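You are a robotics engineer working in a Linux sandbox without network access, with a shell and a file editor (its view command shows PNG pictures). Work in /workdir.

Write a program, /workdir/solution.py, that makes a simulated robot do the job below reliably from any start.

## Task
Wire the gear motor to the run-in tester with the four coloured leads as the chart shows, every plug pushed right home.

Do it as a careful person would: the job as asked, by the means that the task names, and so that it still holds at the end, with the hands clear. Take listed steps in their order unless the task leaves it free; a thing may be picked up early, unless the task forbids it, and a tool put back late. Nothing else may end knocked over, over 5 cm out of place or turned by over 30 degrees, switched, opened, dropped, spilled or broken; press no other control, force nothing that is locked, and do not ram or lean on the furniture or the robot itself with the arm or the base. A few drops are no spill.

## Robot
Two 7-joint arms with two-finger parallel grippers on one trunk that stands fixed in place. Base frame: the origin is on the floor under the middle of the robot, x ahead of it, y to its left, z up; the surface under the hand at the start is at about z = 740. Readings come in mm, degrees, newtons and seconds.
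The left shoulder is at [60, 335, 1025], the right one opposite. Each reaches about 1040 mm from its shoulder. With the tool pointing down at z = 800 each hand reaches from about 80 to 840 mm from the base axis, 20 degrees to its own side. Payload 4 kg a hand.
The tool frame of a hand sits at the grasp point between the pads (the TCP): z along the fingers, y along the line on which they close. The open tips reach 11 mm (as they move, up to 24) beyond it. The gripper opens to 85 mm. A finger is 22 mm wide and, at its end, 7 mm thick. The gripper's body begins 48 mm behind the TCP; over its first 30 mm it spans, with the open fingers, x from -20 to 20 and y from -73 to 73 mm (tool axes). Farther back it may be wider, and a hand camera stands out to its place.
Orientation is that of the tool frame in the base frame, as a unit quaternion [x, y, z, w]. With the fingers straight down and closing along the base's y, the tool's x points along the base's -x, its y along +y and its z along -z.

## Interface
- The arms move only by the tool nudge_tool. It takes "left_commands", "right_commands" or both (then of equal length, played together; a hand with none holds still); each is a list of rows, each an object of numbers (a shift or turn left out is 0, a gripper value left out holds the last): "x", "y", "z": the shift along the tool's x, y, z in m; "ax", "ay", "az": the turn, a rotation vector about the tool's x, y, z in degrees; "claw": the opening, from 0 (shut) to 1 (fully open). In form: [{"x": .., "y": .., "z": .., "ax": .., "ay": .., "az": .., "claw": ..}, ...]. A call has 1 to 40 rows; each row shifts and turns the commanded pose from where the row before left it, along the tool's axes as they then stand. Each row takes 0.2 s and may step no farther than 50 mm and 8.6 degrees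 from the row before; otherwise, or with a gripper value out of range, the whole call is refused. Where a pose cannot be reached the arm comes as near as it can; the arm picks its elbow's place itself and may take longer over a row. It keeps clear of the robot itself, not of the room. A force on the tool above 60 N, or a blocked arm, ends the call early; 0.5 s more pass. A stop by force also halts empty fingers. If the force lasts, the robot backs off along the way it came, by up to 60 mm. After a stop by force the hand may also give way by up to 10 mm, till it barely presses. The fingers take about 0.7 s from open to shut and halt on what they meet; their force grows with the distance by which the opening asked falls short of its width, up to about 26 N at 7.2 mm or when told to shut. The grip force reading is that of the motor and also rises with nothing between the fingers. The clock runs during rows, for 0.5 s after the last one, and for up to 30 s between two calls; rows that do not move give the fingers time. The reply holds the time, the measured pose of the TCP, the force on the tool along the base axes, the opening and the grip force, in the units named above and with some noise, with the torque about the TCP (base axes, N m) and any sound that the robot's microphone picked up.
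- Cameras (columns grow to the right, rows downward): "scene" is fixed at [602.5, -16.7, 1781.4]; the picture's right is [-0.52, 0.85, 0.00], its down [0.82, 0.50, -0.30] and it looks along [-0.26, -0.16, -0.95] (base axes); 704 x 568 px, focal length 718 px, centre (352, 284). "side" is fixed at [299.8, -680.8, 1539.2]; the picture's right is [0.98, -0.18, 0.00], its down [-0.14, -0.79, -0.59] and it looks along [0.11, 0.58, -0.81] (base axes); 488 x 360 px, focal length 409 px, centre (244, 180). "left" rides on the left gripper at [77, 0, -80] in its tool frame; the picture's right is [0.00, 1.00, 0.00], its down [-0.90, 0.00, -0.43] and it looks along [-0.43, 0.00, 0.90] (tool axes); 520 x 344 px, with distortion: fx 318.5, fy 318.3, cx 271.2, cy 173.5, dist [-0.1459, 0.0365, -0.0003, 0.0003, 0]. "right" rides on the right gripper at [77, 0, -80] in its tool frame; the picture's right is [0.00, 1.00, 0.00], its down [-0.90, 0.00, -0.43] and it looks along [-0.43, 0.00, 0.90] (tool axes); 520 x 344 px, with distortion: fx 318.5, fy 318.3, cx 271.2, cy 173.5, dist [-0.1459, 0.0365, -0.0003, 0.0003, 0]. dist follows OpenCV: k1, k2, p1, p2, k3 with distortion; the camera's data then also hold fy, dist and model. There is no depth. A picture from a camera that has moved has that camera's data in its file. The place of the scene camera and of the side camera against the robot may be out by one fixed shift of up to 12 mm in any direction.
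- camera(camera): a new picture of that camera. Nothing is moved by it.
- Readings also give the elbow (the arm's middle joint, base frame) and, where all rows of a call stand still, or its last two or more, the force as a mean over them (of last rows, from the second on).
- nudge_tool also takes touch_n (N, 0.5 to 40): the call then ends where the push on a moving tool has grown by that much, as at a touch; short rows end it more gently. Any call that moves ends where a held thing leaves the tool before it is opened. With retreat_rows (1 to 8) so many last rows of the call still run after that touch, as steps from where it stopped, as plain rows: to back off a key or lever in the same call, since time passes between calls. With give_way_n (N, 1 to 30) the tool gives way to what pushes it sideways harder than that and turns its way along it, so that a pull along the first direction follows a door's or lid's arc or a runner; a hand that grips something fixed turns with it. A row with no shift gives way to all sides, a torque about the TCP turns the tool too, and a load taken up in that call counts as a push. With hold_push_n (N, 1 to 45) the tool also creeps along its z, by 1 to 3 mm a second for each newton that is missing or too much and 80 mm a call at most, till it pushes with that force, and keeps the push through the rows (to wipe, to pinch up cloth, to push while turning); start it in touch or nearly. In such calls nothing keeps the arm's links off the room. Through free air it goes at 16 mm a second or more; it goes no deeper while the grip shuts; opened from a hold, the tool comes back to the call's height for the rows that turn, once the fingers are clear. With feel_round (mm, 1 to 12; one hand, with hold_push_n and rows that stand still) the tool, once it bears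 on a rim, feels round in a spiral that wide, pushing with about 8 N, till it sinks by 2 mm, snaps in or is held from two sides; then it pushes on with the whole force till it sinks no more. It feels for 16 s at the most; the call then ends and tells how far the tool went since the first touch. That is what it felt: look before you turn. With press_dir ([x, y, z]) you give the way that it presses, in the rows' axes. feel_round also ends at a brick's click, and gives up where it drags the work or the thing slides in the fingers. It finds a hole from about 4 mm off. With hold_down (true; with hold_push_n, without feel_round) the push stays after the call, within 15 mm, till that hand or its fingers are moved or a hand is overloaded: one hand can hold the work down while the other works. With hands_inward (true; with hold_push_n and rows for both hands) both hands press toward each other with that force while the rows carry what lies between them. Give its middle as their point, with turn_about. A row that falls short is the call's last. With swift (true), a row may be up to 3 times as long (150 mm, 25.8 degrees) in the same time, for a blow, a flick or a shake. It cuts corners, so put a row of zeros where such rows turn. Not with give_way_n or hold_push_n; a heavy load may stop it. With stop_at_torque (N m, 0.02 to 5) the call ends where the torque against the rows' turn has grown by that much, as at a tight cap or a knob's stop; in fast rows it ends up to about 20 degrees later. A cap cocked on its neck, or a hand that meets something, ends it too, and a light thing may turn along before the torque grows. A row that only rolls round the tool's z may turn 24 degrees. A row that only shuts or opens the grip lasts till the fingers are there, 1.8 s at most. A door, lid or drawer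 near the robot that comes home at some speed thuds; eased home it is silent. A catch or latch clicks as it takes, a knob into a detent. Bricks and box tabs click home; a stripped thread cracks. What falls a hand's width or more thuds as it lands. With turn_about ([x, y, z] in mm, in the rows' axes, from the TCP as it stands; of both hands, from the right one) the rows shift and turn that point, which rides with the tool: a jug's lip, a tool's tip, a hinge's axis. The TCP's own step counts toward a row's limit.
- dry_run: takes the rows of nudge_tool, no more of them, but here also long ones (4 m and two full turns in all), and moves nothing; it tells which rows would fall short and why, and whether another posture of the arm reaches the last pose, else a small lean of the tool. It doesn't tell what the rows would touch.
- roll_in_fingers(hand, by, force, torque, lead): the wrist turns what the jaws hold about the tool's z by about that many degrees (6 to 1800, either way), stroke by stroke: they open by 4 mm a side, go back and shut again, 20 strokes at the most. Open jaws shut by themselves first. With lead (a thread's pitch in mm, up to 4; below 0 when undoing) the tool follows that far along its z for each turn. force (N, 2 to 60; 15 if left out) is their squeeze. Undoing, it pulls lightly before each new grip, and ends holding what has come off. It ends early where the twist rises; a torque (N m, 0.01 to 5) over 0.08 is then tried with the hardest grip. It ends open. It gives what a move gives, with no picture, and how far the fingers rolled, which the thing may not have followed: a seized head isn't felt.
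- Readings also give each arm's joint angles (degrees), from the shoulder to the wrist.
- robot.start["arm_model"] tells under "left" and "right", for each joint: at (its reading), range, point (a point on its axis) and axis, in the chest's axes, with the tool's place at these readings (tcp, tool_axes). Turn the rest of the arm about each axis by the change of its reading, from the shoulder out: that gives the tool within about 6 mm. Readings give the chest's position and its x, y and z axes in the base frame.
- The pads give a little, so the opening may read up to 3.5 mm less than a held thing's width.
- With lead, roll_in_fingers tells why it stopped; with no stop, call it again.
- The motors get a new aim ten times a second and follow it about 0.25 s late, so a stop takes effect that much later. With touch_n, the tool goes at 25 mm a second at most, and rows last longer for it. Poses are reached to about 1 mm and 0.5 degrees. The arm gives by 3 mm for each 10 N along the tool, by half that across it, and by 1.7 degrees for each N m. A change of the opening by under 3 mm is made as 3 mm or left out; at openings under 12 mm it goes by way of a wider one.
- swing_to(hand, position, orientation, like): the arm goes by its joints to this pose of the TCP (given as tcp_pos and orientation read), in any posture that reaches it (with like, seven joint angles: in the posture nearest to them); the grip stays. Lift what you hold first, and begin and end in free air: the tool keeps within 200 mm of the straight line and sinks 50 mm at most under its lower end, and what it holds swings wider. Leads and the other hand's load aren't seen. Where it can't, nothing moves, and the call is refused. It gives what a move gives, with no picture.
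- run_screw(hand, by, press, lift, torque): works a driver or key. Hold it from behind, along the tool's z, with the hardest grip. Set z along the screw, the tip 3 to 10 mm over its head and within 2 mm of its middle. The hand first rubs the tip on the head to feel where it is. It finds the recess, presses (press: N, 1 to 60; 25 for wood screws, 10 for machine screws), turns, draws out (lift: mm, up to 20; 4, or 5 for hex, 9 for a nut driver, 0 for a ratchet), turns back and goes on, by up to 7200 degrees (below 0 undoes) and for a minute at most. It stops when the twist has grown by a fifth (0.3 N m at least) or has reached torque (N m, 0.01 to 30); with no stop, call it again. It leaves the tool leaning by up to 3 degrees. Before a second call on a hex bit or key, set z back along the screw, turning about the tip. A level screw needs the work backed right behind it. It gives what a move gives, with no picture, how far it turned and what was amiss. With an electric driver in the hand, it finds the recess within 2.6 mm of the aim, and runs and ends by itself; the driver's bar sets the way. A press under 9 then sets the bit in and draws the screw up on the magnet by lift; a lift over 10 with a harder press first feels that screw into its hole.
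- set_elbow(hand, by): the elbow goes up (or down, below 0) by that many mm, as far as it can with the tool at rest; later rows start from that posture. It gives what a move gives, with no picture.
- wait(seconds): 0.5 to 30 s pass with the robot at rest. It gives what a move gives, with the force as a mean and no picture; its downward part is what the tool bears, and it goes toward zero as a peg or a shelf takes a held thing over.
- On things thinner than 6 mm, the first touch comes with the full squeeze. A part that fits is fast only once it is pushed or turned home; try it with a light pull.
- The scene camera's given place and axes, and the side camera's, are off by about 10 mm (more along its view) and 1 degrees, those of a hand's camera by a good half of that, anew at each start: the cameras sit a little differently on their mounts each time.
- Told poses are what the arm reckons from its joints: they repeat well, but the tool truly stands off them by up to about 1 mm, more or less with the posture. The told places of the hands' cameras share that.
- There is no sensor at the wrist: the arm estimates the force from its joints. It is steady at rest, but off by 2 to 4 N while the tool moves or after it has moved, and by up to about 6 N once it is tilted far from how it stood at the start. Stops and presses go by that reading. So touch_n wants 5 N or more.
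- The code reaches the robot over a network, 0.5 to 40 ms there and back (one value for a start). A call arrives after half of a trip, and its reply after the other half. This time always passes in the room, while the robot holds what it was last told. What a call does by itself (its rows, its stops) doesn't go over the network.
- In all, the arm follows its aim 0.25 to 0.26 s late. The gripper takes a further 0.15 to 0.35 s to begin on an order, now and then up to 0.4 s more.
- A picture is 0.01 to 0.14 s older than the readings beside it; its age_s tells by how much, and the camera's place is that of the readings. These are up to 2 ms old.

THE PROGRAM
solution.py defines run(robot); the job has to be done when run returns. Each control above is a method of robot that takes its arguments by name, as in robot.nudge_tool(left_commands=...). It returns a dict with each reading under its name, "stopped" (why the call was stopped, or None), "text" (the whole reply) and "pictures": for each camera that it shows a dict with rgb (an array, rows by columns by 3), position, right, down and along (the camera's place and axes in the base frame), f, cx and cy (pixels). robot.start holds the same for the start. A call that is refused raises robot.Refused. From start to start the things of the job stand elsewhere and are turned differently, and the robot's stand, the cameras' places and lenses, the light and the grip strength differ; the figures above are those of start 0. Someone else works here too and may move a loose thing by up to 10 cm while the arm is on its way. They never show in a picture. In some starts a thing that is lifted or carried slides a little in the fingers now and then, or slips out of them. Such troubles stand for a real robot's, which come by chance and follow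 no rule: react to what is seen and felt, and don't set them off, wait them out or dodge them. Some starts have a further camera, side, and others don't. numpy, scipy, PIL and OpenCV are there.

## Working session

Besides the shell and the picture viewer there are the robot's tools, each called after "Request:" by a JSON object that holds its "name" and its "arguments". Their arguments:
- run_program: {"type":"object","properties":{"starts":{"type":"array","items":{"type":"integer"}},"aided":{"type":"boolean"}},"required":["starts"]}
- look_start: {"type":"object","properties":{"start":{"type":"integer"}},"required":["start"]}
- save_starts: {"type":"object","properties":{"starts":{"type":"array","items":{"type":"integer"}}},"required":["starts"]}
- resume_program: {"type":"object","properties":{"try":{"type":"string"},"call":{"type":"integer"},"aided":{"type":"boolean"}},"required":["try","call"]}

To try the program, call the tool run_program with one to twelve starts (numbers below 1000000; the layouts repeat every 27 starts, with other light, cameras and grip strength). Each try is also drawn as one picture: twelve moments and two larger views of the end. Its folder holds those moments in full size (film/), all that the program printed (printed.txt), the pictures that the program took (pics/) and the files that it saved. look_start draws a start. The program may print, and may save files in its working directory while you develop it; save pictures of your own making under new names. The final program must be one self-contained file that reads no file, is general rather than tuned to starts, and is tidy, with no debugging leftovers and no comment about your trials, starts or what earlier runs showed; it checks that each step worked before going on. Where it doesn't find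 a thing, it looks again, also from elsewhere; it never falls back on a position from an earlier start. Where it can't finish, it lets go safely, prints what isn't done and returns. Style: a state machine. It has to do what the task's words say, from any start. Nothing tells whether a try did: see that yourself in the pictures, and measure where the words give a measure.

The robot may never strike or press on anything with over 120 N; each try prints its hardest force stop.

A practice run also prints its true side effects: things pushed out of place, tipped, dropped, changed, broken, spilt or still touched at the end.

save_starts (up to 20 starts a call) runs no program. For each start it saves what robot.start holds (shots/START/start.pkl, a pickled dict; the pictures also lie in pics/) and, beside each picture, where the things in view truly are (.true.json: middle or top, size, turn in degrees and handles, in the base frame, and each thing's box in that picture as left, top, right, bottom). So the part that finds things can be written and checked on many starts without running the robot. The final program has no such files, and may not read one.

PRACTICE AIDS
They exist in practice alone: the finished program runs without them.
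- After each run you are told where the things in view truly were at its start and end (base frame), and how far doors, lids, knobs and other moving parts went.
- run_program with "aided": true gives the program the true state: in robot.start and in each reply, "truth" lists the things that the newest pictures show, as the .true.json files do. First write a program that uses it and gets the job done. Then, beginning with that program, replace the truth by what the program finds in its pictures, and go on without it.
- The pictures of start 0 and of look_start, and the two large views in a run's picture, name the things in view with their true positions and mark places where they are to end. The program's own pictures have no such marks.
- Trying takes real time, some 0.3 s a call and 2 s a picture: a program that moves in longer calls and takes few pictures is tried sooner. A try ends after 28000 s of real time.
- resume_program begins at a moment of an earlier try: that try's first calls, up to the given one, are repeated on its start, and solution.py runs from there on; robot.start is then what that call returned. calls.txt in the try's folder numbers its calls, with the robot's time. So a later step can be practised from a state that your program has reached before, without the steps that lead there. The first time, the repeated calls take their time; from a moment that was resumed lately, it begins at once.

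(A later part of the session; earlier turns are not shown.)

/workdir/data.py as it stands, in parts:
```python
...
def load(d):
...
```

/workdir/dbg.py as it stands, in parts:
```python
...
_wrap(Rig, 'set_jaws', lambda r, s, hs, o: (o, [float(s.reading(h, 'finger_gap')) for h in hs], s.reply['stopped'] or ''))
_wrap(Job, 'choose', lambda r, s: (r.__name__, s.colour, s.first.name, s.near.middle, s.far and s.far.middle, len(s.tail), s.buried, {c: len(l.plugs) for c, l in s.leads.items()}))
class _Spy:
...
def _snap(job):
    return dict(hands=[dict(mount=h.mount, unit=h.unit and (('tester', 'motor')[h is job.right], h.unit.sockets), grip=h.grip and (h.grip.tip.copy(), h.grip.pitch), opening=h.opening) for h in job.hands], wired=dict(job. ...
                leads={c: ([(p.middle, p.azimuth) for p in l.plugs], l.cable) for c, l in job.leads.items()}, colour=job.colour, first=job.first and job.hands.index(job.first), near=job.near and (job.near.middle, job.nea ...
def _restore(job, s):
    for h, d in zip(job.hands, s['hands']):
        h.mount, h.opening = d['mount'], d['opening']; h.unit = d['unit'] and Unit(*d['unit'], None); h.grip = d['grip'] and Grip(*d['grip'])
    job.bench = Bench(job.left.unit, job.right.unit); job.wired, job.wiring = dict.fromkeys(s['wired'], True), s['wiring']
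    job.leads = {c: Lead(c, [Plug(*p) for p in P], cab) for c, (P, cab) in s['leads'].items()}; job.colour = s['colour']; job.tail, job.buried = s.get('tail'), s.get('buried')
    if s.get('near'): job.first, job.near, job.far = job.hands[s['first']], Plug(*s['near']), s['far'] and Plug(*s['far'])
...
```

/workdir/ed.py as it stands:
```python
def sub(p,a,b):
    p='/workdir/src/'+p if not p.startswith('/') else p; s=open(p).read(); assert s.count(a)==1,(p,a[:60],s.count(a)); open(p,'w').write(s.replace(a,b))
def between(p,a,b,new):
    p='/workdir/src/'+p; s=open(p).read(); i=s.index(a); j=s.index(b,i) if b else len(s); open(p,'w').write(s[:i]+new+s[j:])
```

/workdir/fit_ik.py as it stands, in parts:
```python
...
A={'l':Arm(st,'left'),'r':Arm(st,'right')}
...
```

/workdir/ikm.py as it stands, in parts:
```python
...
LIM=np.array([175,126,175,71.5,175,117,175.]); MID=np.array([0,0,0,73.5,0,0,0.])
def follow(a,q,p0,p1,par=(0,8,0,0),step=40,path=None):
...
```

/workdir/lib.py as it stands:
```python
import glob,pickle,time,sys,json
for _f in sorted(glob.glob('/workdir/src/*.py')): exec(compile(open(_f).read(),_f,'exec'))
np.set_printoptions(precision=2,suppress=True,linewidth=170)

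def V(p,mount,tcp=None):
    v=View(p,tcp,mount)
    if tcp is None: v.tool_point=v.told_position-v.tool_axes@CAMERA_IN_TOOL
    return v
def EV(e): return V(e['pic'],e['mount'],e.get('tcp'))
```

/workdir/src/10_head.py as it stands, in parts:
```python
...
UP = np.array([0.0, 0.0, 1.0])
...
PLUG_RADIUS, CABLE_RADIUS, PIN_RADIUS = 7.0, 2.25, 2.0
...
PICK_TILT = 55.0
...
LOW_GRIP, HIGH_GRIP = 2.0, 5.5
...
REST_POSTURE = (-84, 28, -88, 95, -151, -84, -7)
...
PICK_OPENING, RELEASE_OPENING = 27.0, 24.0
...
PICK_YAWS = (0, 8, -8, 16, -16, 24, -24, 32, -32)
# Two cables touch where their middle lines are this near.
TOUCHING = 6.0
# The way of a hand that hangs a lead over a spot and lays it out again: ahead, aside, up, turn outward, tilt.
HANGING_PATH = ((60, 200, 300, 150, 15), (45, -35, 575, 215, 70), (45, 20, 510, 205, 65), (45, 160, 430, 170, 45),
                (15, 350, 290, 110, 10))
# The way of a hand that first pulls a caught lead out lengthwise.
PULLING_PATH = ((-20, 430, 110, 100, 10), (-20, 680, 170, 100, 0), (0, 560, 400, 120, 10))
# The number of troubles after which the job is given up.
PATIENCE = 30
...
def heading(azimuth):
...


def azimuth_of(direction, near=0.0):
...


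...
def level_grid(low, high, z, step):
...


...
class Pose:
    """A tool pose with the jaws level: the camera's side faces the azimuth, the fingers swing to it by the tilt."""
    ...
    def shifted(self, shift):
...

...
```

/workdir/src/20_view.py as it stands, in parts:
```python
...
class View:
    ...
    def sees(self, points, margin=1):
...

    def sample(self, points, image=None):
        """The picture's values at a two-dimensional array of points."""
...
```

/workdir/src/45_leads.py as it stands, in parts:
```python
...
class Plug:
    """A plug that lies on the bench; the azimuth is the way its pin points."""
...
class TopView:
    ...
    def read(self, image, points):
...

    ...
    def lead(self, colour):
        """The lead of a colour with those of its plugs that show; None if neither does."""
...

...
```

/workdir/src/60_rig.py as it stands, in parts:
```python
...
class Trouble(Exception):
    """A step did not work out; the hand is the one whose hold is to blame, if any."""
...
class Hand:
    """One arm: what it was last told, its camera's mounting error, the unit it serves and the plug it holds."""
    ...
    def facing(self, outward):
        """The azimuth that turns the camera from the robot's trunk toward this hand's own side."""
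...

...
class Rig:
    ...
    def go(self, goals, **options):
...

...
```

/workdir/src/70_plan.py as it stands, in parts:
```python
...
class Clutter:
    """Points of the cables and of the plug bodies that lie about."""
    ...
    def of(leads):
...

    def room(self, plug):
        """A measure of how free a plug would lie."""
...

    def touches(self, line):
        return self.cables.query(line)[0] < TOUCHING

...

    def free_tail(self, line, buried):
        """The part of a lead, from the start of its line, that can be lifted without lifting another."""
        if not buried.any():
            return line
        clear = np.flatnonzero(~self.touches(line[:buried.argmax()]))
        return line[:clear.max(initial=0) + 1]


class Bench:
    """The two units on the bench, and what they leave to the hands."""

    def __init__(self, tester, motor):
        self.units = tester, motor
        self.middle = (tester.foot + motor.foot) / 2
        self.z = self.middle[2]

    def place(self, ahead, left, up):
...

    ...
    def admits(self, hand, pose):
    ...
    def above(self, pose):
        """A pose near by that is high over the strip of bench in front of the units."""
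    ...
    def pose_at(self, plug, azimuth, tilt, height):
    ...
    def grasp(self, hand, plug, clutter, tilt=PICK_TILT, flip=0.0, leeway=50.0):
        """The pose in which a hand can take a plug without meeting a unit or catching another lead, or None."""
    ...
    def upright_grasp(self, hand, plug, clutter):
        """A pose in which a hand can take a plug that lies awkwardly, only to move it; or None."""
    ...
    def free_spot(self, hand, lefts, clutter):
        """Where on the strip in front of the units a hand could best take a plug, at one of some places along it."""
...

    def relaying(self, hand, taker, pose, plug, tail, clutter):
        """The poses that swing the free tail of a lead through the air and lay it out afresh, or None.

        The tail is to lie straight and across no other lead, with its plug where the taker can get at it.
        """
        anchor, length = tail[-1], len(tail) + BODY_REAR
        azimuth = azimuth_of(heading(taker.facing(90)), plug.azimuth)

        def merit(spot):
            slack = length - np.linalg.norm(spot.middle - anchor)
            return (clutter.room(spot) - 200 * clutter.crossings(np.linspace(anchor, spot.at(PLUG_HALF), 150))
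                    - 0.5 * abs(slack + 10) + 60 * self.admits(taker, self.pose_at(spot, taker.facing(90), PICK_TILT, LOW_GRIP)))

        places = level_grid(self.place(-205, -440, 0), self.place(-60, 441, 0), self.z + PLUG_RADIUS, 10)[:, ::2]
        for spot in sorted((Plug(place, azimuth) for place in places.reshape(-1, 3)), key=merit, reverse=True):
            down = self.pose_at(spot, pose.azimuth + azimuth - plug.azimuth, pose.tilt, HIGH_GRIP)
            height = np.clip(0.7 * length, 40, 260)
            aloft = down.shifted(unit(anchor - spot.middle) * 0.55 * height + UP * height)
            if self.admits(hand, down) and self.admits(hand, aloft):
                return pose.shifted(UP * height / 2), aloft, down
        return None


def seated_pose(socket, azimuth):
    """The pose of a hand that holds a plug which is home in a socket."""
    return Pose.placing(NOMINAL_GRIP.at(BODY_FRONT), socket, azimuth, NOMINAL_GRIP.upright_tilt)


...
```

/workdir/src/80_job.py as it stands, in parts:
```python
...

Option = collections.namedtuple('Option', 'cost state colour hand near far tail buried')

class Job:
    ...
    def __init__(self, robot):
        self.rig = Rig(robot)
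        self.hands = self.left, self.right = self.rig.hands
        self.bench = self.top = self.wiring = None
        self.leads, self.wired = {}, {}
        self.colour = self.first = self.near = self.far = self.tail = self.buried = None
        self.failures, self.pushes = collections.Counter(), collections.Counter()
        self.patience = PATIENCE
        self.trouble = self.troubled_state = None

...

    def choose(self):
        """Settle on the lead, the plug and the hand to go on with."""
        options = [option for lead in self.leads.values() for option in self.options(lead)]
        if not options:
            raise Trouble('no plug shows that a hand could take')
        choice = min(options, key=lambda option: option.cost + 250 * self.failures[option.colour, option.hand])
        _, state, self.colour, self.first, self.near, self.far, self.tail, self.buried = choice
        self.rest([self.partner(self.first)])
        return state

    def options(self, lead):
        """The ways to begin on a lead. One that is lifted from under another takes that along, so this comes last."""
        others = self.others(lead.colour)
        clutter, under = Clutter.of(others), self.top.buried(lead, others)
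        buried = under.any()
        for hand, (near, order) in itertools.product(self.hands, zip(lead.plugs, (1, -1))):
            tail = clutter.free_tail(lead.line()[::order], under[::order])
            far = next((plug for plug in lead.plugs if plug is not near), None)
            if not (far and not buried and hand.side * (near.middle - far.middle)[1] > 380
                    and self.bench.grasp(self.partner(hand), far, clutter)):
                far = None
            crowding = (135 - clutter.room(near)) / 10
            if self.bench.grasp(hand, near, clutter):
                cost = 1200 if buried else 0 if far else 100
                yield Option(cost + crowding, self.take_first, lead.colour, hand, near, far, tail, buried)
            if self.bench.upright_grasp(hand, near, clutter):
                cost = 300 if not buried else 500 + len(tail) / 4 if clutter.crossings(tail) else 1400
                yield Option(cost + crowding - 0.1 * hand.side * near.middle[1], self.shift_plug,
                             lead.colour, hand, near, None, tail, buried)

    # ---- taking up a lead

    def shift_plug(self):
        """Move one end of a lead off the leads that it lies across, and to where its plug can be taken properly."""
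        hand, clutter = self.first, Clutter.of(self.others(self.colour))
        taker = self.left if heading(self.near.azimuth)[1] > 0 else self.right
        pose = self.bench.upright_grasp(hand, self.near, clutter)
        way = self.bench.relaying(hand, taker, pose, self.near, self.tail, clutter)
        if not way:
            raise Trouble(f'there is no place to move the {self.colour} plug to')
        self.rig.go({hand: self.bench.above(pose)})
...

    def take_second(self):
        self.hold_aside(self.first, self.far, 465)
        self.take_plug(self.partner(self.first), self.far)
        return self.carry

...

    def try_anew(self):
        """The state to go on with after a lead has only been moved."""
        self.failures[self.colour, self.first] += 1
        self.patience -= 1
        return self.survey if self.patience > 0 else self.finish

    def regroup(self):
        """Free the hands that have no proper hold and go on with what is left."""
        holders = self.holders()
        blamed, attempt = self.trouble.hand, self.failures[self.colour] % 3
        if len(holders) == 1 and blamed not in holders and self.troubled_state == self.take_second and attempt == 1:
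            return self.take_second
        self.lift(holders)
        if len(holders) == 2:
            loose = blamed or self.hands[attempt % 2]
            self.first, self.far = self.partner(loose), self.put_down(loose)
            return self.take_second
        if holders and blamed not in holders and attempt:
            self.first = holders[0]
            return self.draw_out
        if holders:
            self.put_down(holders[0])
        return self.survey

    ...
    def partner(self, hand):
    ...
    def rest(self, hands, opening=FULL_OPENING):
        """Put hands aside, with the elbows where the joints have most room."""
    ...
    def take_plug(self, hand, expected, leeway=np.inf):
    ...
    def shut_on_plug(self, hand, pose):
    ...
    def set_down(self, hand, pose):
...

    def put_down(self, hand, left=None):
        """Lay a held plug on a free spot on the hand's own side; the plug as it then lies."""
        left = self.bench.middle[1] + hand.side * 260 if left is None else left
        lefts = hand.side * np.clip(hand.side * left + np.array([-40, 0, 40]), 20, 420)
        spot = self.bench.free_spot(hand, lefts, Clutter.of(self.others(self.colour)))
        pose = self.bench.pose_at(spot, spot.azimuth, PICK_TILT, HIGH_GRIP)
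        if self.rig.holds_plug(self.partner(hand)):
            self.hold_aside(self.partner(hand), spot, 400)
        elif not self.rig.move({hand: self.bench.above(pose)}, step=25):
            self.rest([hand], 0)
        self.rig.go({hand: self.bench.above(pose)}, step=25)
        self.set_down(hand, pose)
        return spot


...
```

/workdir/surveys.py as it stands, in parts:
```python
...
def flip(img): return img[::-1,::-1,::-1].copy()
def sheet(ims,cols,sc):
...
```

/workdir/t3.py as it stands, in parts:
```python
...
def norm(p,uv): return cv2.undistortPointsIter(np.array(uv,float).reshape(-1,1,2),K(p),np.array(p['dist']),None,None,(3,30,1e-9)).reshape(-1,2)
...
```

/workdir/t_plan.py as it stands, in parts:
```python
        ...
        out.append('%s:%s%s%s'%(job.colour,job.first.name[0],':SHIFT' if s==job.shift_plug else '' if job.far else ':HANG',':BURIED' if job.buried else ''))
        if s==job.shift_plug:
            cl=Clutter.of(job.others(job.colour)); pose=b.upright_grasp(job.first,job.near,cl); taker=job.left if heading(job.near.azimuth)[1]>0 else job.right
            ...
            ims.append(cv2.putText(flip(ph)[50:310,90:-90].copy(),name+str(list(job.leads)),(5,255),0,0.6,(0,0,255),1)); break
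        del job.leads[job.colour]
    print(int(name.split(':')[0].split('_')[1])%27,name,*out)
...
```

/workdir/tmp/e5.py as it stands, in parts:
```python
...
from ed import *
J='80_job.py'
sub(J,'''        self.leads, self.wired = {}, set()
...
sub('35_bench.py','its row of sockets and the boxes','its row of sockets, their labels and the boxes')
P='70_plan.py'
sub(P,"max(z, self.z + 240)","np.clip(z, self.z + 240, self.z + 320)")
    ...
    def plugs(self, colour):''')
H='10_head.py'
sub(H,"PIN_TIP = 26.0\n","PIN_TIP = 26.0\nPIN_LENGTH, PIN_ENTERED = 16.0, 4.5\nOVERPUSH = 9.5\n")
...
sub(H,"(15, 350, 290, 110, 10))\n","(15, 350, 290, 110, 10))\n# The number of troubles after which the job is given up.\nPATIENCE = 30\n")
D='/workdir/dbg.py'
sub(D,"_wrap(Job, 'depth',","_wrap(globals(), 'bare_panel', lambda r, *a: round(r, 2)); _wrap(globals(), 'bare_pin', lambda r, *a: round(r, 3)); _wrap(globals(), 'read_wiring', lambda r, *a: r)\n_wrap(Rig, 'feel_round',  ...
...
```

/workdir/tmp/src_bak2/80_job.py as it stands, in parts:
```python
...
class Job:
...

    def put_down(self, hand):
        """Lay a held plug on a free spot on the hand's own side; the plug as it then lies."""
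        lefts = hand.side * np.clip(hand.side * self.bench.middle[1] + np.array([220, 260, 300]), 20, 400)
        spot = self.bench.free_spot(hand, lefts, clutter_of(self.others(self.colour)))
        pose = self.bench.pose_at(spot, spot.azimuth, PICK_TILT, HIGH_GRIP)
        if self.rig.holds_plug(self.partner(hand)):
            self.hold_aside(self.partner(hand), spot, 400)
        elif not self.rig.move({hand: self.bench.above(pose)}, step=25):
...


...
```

View /workdir/tmp/a.png

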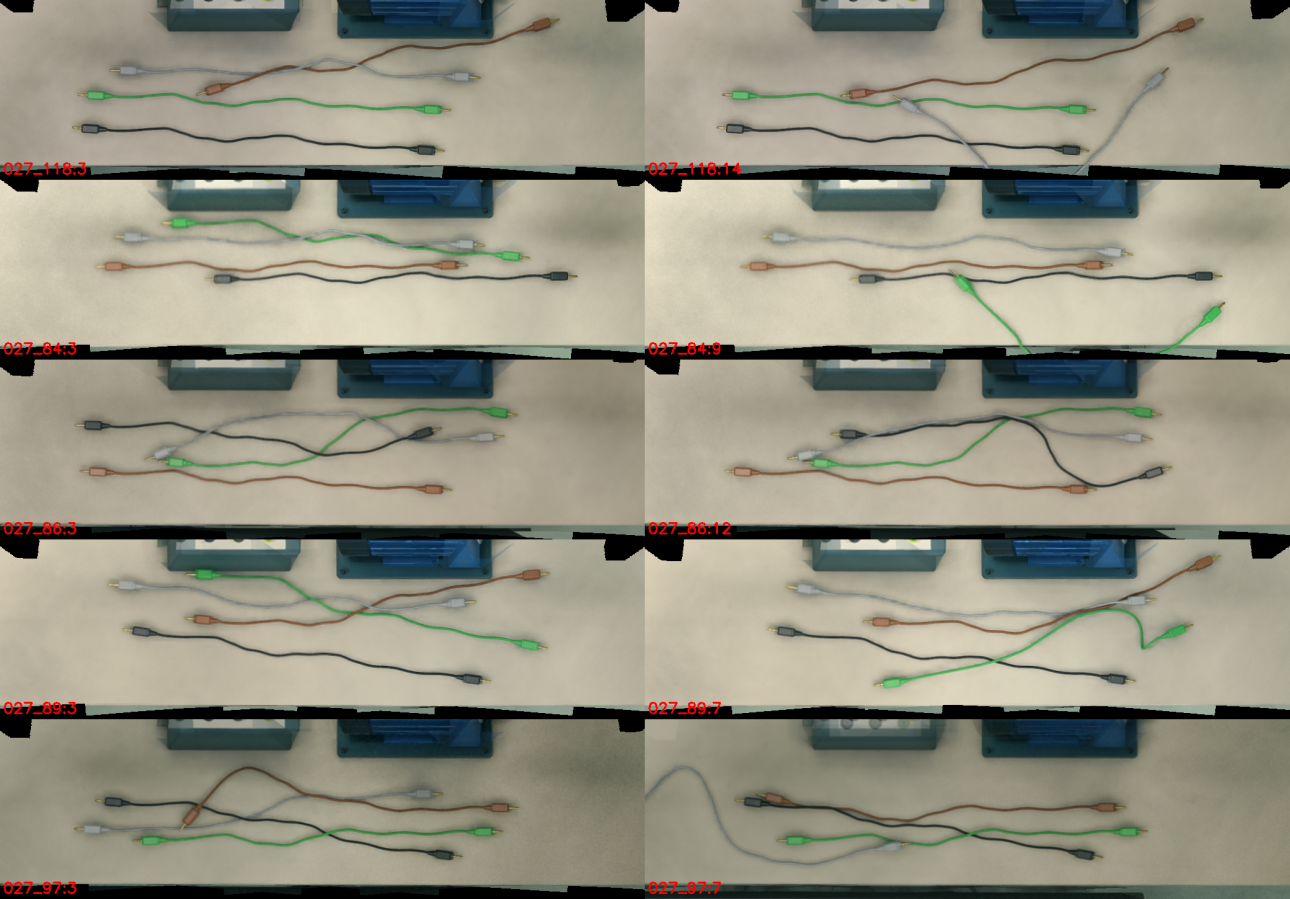

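```bash
cd /workdir && python - <<'E'
exec(open('surveys.py').read())
ims=[]
for s in (0,5,11,16,22,26,9,13):
    p=pickle.load(open(f'shots/{s}/start.pkl','rb'))['pictures']; T=json.load(open(f'shots/{s}/pics/000_scene.true.json'))
    g=level_grid([100,-1100],[1000,1100],740,4.0); out=0;W=0
    for n in ('scene','side'):
        if n in p:
            v=V(p[n],np.zeros(6)); m=v.sees(g)*(1 if n=='scene' else 0.001); out=out+v.sample(g)*m[...,None]; W=W+m
    im=(out/(W[...,None]+1e-9)).astype(np.uint8)
    for y in (-900,-600,0,600,900): im[:30,(y+1100)//4]=(255,0,0)
    ims.append(flip(im))
sheet(ims,2,1)
E
```

```text
(no output)
```

View /workdir/tmp/a.png

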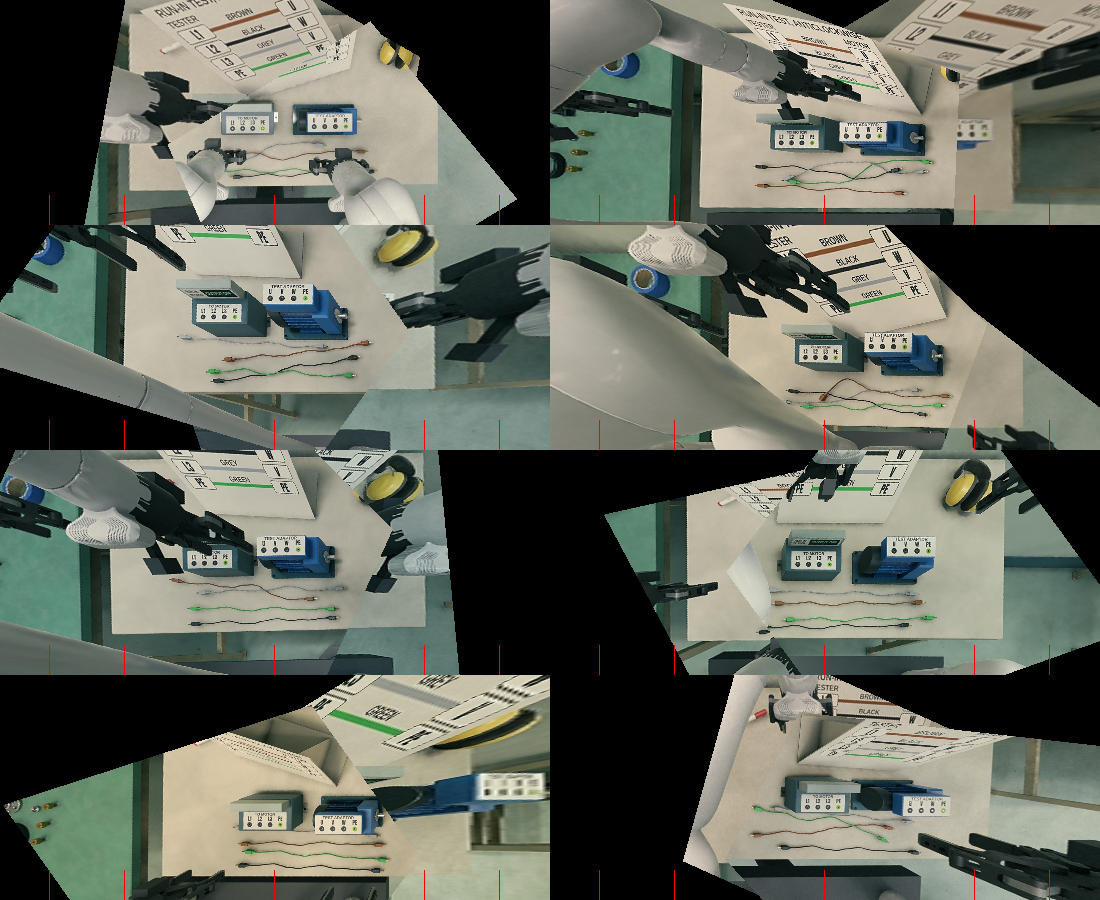

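```bash
cd /workdir && cat t_hang.py; wc -l ikm.py kin.py; cat ikm.py | head -60
```

```text
exec(open('/workdir/lib.py').read())
L,S=pickle.load(open('runs/024_start58/log.pkl','rb'))
for k in (58,61,62):
    print(k,L[k]['state'],[(t['name'][:11],t.get('corners') or t['centre']) for t in L[k]['truth'] if t['name'].startswith('grey')])
  26 ikm.py
  44 kin.py
  70 total
import numpy as np
from scipy.spatial.transform import Rotation
def _rot(a,t):
    K=np.array([[0,-a[2],a[1]],[a[2],0,-a[0]],[-a[1],a[0],0]]); return np.eye(3)+np.sin(t)*K+(1-np.cos(t))*K@K
def fk(s,q):
    R=np.eye(3);t=np.zeros(3);P=np.zeros((7,3));A=np.zeros((7,3)); d=np.radians(q-s.at)
    for i in range(7):
        P[i]=R@s.pt[i]+t;A[i]=R@s.ax[i]; Ri=_rot(s.ax[i],d[i]); t=t+R@(s.pt[i]-Ri@s.pt[i]);R=R@Ri
    return R@s.tcp+t,R@s.R,P,A
LIM=np.array([175,126,175,71.5,175,117,175.]); MID=np.array([0,0,0,73.5,0,0,0.])
def follow(a,q,p0,p1,par=(0,8,0,0),step=40,path=None):
    n=max(1,int(np.ceil(max(np.linalg.norm(p1.point-p0.point)/step,np.hypot(p1.azimuth-p0.azimuth,p1.tilt-p0.tilt)/7.5))))*2
    for s in np.arange(1,n+1)/n:
        g=p0.toward(p1,s); G=g.axes
        for it in range(2):
            t,Rt,P,Ax=fk(a,q); E=G@Rt.T
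            e=np.r_[(g.point-t)/300,(E[2,1]-E[1,2])/2,(E[0,2]-E[2,0])/2,(E[1,0]-E[0,1])/2]
            J=np.vstack([np.cross(Ax,t-P).T/300,Ax.T]); Ji=J.T@np.linalg.inv(J@J.T+1e-5*np.eye(6))
            dq=np.degrees(Ji@e)
            if it==0:
                u=(q-MID)/LIM; room=LIM-np.abs(q-MID)
                grad=-par[0]*np.sign(u)*np.maximum(0,1-room/par[1])**par[2]-par[3]*u
                dq+=grad-Ji@(J@grad)
            q=q+dq
        if path is not None: path.append(q)
    return q
```

```bash
cd /workdir && sed -n 1,20p kin.py; cat hang1.py | head -40
```

```text
import numpy as np, pickle
from scipy.spatial.transform import Rotation as Rot
class Arm:
    def __init__(s,start,h):
        m=start['arm_model'][h]; s.at=np.array(m['at']); s.rng=np.array(m['range']); 
        c=np.array(start['chest position']); s.pt=np.array(m['point'])+c; s.ax=np.array(m['axis']); s.ax/=np.linalg.norm(s.ax,axis=1)[:,None]
        s.tcp=np.array(m['tcp'])+c; s.R=Rot.from_matrix(np.array(m['tool_axes']).T).as_matrix()
    def fk(s,q):
        R=np.eye(3);t=np.zeros(3);P=[];A=[]
        for i in range(7):
            P.append(R@s.pt[i]+t);A.append(R@s.ax[i])
            Ri=Rot.from_rotvec(s.ax[i]*np.radians(q[i]-s.at[i])).as_matrix()
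            t=t+R@(s.pt[i]-Ri@s.pt[i]);R=R@Ri
        return R@s.tcp+t,R@s.R,np.array(P),np.array(A)
    def ik(s,p,R,q0,it=100):
        q=np.array(q0,float)
        for _ in range(it):
            t,Rt,P,A=s.fk(q)
            e=np.r_[(p-t)/300,Rot.from_matrix(R@Rt.T).as_rotvec()]
            if np.abs(e).max()<1e-3: return q,True
exec(open("fit_ik.py").read().split("if __na"+"me__")[0])
from ikm import follow,fk,LIM,MID
def psi(h,q):
    t,R,P,Ax=fk(A[h],q); s,e,w=P[1],P[3],P[5]; a=unit(w-s); up=unit(UP-a*a[2]); side=np.cross(up,a)*(1 if h=='l' else -1)
    return np.degrees(np.arctan2((e-s)@side,(e-s)@up))
def set_psi(h,q,target):
    p=fk(A[h],q)
    for _ in range(80):
        t,Rt,P,Ax=fk(A[h],q); J=np.vstack([np.cross(Ax,t-P).T/300,Ax.T]); n=np.linalg.svd(J)[2][-1]
        d=psi(h,q+n*0.1)-psi(h,q); err=target-psi(h,q)
        if abs(err)<0.5: break
        q=q+n*np.clip(err/d*0.1,-3,3); q=A[h].ik(p[0],p[1],q)[0]
    return q
if __name__=='__main__':
    M=moves('runs/015_start7')
    for h in 'lr': print([int(psi(h,q)) for p,q,e in M[h]])
    t,R,P,Ax=fk(A['l'],M['l'][5][1]); print(np.linalg.norm(P[3]-P[1]),np.linalg.norm(P[5]-P[3]),np.linalg.norm(t-P[5]))
    q0=np.array([12,66,-52,110,-121,-101,-15.]); p0=Pose(np.array([352.6,284.4,815.1]),91,55)
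    for xh in (250,330,420):
      for yh in (0,100):
        best=[]
        for az in (-40,-20,0,20,40,60):
            for tilt in (20,40,55,70):
                g=Pose(np.array([xh,yh,1270.+(55-tilt)*.9])+heading(az)*80,az,tilt)
                mid=Pose(np.array([380,220,1020.]),(az+90)/2-10,15); path=[]
                q=follow(A['l'],q0,p0,mid,(0,8,1,0),path=path); q=follow(A['l'],q,mid,g,(0,8,1,0),path=path)
                path=np.array(path); m=(LIM-np.abs(path-MID)).min(0); w=Hand.wrist(g)
                best.append((min(m[[0,1,2,4,5,6]]),az,tilt,q.round(),w.round(),round(psi('l',q))))
        best.sort(key=lambda b:-b[0]); print(xh,yh)
        for b in best[:3]: print('   %.0f'%b[0],*b[1:])
```

```bash
cd /workdir && cat > tmp/hang2.py <<'E'
exec(open("hang1.py").read().split("if __na"+"me__=='__main__':\n    M=")[0])
qr=np.array(REST_POSTURE,float)
def trial(h,mid,side_top):
    hand=Hand('left' if h=='l' else 'right',1 if h=='l' else -1); s=hand.side
    p=Pose(np.array([380.,s*480,1060]),180,0); q=A[h].ik(p.point,p.axes,qr)[0]
    b=np.array([mid[0],mid[1],740.]); foot=np.array([mid[0]-140,-s*60,740.])
    P=[Pose(b+[-130,s*250,220],hand.facing(90),30),Pose(b+[-130,s*280,25],hand.facing(90),55),Pose(b+[-110,s*400,45],hand.facing(90),35),Pose(b+[-110,s*570,45],hand.facing(90),35)]
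    P+=[Pose(b+[a,s*y,z],hand.facing(o),t) for a,y,z,o,t in side_top]
    P+=[Pose(foot+[a,s*y,z],hand.facing(o),t) for a,y,z,o,t in HANGING_PATH[1:]]
    out=[]
    for g in P:
        path=[]; q=follow(A[h],q,p,g,(0,8,1,0),path=path); p=g; m=(LIM-np.abs(np.array(path)-MID)).min(0); out.append((m.min(),m.argmin()+1))
    return out
for st in ([(-110,570,300,110,20),(-110,570,560,150,50)],[(-110,570,300,130,20),(-110,570,560,180,55)],[(-90,570,300,150,15),(-90,550,560,200,60)],[(-90,570,300,150,15),(-90,550,560,215,70)],[(-90,570,300,150,15),(-90,550,520,190,45)]):
    print(st)
    for h in 'lr':
        print('  ',h,*['|'+' '.join('%d(%d)'%o for o in trial(h,mid,st)[2:7]) for mid in ((434,-175),(434,25),(584,-175),(584,25))])
E
python tmp/hang2.py
```

```text
[(-110, 570, 300, 110, 20), (-110, 570, 560, 150, 50)]
   l |14(6) 9(4) 8(4) -8(6) -6(6) |7(4) 4(4) 7(4) 27(3) -31(3) |5(6) 23(6) 22(6) 14(6) 15(6) |15(6) 31(6) 32(6) 32(6) 25(5)
   r |3(4) 7(4) 21(4) 0(7) -53(3) |10(4) 5(4) 5(4) 18(3) -14(3) |18(6) 34(4) 33(6) 16(7) 17(7) |13(6) 29(6) 30(6) 29(6) 19(5)
[(-110, 570, 300, 130, 20), (-110, 570, 560, 180, 55)]
   l |14(6) 9(4) 5(4) -1(3) -1(3) |7(4) 4(4) 6(4) -5(7) -47(3) |5(6) 23(6) 26(6) 22(6) 25(6) |15(6) 31(6) 32(4) 7(7) 9(7)
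   r |3(4) 7(4) 21(4) -31(7) -56(3) |10(4) 5(4) 3(4) 9(7) -27(3) |18(6) 34(4) 37(6) -19(7) -17(7) |13(6) 29(6) 30(4) 17(7) 16(5)
[(-90, 570, 300, 150, 15), (-90, 550, 560, 200, 60)]
   l |14(6) 9(4) 4(4) -1(3) 0(3) |7(4) 4(4) 5(4) -21(7) -51(3) |5(6) 23(6) 26(6) 25(3) 25(3) |15(6) 31(6) 31(4) -12(7) -10(7)
   r |3(4) 7(4) 4(7) -46(7) -56(3) |10(4) 5(4) 3(4) -7(7) -35(3) |18(6) 34(4) 16(7) -39(7) -37(7) |13(6) 29(6) 29(4) -2(7) 0(7)
[(-90, 570, 300, 150, 15), (-90, 550, 560, 215, 70)]
   l |14(6) 9(4) 4(4) -6(3) -5(3) |7(4) 4(4) 5(4) -32(7) -53(3) |5(6) 23(6) 26(6) 12(7) 15(7) |15(6) 31(6) 31(4) -27(7) -24(7)
   r |3(4) 7(4) 4(7) -56(7) -56(3) |10(4) 5(4) 3(4) -18(7) -40(3) |18(6) 34(4) 16(7) -55(7) -51(7) |13(6) 29(6) 29(4) -17(7) -14(7)
[(-90, 570, 300, 150, 15), (-90, 550, 520, 190, 45)]
   l |14(6) 9(4) 4(4) 8(3) 8(3) |7(4) 4(4) 5(4) -14(7) -47(3) |5(6) 23(6) 26(6) 25(6) 27(6) |15(6) 31(6) 31(4) -3(7) -1(7)
   r |3(4) 7(4) 4(7) -39(7) -56(3) |10(4) 5(4) 3(4) 0(7) -30(3) |18(6) 34(4) 16(7) -29(7) -27(7) |13(6) 29(6) 29(4) 5(7) 7(7)
```

```bash
cd /workdir && python - <<'E'
exec(open('ed.py').read())
sub('10_head.py','''# Two cables touch where their middle lines are this near.
TOUCHING = 6.0
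''','')
between('10_head.py','# The way of a hand that first pulls','# The number of troubles','''# The same for a hand that pulls a lead out from under others, counted from the middle of the bench.
PULLING_PATH = ((-110, 420, 45, 90, 35), (-110, 570, 45, 90, 35), (-90, 570, 400, 120, 10))
''')
between('70_plan.py','    def touches(self','class Bench','\n')
between('70_plan.py','    def relaying(','def seated_pose','''    def better_place(self, hand, pose, plug, taker, clutter):
        """The pose that sets an awkward plug down lengthwise where the taker can get at it; or None."""
        azimuth = azimuth_of(heading(taker.facing(90)), plug.azimuth)

        def merit(spot):
            return (clutter.room(spot) - 0.2 * np.linalg.norm(spot.middle - plug.middle)
                    + 200 * self.admits(taker, self.pose_at(spot, taker.facing(90), PICK_TILT, LOW_GRIP)))

        places = level_grid(self.place(-190, -400, 0), self.place(-109, 401, 0), self.z + PLUG_RADIUS, 20).reshape(-1, 3)
        spots = sorted((Plug(place, azimuth) for place in places), key=merit, reverse=True)
        poses = (self.pose_at(spot, pose.azimuth + azimuth - plug.azimuth, pose.tilt, HIGH_GRIP) for spot in spots)
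        return next((pose for pose in poses if self.admits(hand, pose)), None)


''')
between('80_job.py','    def choose(self):','    def take_second','''    def choose(self):
        """Settle on the lead, the plug and the hand to go on with."""
        options = [option for lead in self.leads.values() for option in self.options(lead)]
        if not options:
            raise Trouble('no plug shows that a hand could take')
        choice = min(options, key=lambda option: option.cost + 200 * self.failures[option.colour, option.hand])
        _, state, self.colour, self.first, self.near, self.far, self.buried = choice
        self.rest([self.partner(self.first)])
        return state

    def options(self, lead):
        """The ways to begin on a lead; the cheapest takes both plugs of one that has no other lying on it."""
        others = self.others(lead.colour)
        clutter, under = Clutter.of(others), self.top.buried(lead, others)
        buried = under.any()
        for hand, (near, order) in itertools.product(self.hands, zip(lead.plugs, (1, -1))):
            far = next((plug for plug in lead.plugs if plug is not near), None)
            if not (far and not buried and hand.side * (near.middle - far.middle)[1] > 380
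                    and self.bench.grasp(self.partner(hand), far, clutter)):
                far = None
            cost = buried * (450 - under[::order].argmax() / 3) - clutter.room(near) / 10
            if self.bench.grasp(hand, near, clutter):
                yield Option(cost + (0 if far else 100), self.take_first, lead.colour, hand, near, far, buried)
            elif self.bench.upright_grasp(hand, near, clutter):
                yield Option(cost + 350 - hand.side * near.middle[1] / 10, self.shift_plug, lead.colour, hand, near, None, buried)

    # ---- taking up a lead

    def shift_plug(self):
        """Move a plug that lies awkwardly to where it can be taken properly."""
        hand, clutter = self.first, Clutter.of(self.others(self.colour))
        taker = self.left if heading(self.near.azimuth)[1] > 0 else self.right
        pose = self.bench.upright_grasp(hand, self.near, clutter)
        goal = self.bench.better_place(hand, pose, self.near, taker, clutter)
        if not goal:
            raise Trouble(f'there is no better place for the {self.colour} plug')
        self.rig.go({hand: self.bench.above(pose)})
        self.rig.go({hand: Pose(np.r_[pose.point[:2], hand.pose.point[2]], pose.azimuth, pose.tilt)}, opening=PICK_OPENING)
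        self.shut_on_plug(hand, pose)
        self.rig.go({hand: pose.shifted(UP * 30)}, step=15)
        self.rig.go({hand: hand.pose.shifted([goal.point[0] - pose.point[0], 0, 0])}, step=20)
        self.set_down(hand, goal)
        self.failures[self.colour, hand] += 1
        self.patience -= 1
        return self.survey if self.patience > 0 else self.finish

    def take_first(self):
        self.take_plug(self.first, self.near, leeway=25)
        return self.take_second if self.far else self.pull_free if self.buried or self.failures[self.colour] > 1 else self.draw_out

    def pull_free(self):
        """Pull the lead out lengthwise and low; lifted, it would take along whatever lies across it."""
        hand = self.first
        for ahead, aside, up, outward, tilt in PULLING_PATH:
            self.rig.go({hand: Pose(self.bench.place(ahead, hand.side * aside, up), hand.facing(outward), tilt)}, step=15, pause=1)
        self.buried = False
        return self.draw_out

    def draw_out(self):
        """Lift the lead by one plug until it hangs free, then lay the other plug where it can be taken."""
        hand, second = self.first, self.partner(self.first)
        self.far = self.bench.free_spot(second, hand.side * np.array([-60, -30, 0]), Clutter.of(self.others(self.colour)))
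        foot = self.far.middle - UP * PLUG_RADIUS - [0, hand.side * 30, 0]
        self.rig.go({hand: self.bench.above(hand.pose)}, step=25)
        for ahead, aside, up, outward, tilt in HANGING_PATH:
            self.rig.go({hand: Pose(foot + [ahead, hand.side * aside, up], hand.facing(outward), tilt)}, step=25, pause=2)
        return self.take_second

''')
between('80_job.py','    def try_anew(self):','    def regroup','')
sub('80_job.py','near far tail buried','near far buried')
sub('80_job.py','self.far = self.tail = self.buried','self.far = self.buried')
sub('80_job.py','        self.buried = False\n','')
sub('80_job.py','''    def put_down(self, hand, left=None):''','''    def put_down(self, hand):''')
sub('80_job.py','''        left = self.bench.middle[1] + hand.side * 260 if left is None else left
        lefts = hand.side * np.clip(hand.side * left + np.array([-40, 0, 40]), 20, 420)
''','''        lefts = hand.side * np.clip(hand.side * self.bench.middle[1] + np.array([220, 260, 300]), 20, 400)
''')
sub('/workdir/dbg.py',", tail=job.tail, buried",", buried")
sub('/workdir/dbg.py',"job.tail, job.buried = s.get('tail'), s.get('buried')","job.buried = s.get('buried')")
sub('/workdir/dbg.py',"len(s.tail), ","")
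s=open('t_plan.py').read(); i=s.index("        if s==job.shift_plug:"); j=s.index("        del job.leads"); open('t_plan.py','w').write(s[:i]+s[j:])
E
python t_plan.py '026_* 024_* 019_*' | sort -n; ./mk.sh
```

```text
1 024_55:3 green:r brown:l grey:r:HANG black:l
2 024_56:3 grey:l brown:r:HANG green:r black:l
3 019_3:3 brown:l black:l grey:l green:r:HANG
4 024_58:3 brown:l grey:l black:r green:r:HANG
5 024_59:3 brown:r black:r:HANG:BURIED grey:r:HANG green:l:HANG
6 024_60:3 brown:l black:r green:l grey:r:HANG
7 019_7:3 brown:l black:r grey:l green:l
8 019_8:3 black:r green:r:HANG:BURIED grey:r:HANG brown:l:HANG
9 026_90:3 black:l green:r brown:l grey:r:HANG
10 026_91:3 black:r green:r grey:r:HANG:BURIED brown:l:HANG
11 026_92:3 grey:l green:r brown:l black:l
12 026_93:3 grey:l black:l brown:l green:l
13 026_94:3 black:l green:r brown:l grey:r:HANG
14 024_68:3 brown:l black:l green:l grey:r:HANG
15 024_69:3 grey:r green:l brown:l black:l
16 019_16:3 brown:r green:r black:r grey:l
17 026_98:3 black:l grey:r brown:l green:l
19 026_100:3 grey:l black:r brown:l green:l
20 024_74:3 black:l green:r:HANG grey:r brown:l
21 026_102:3 black:r green:l brown:l grey:r:HANG
22 026_103:3 black:l grey:r brown:l green:l
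23 026_104:3 brown:l black:l grey:l green:l
25 026_106:3 brown:r black:r green:r grey:l
```

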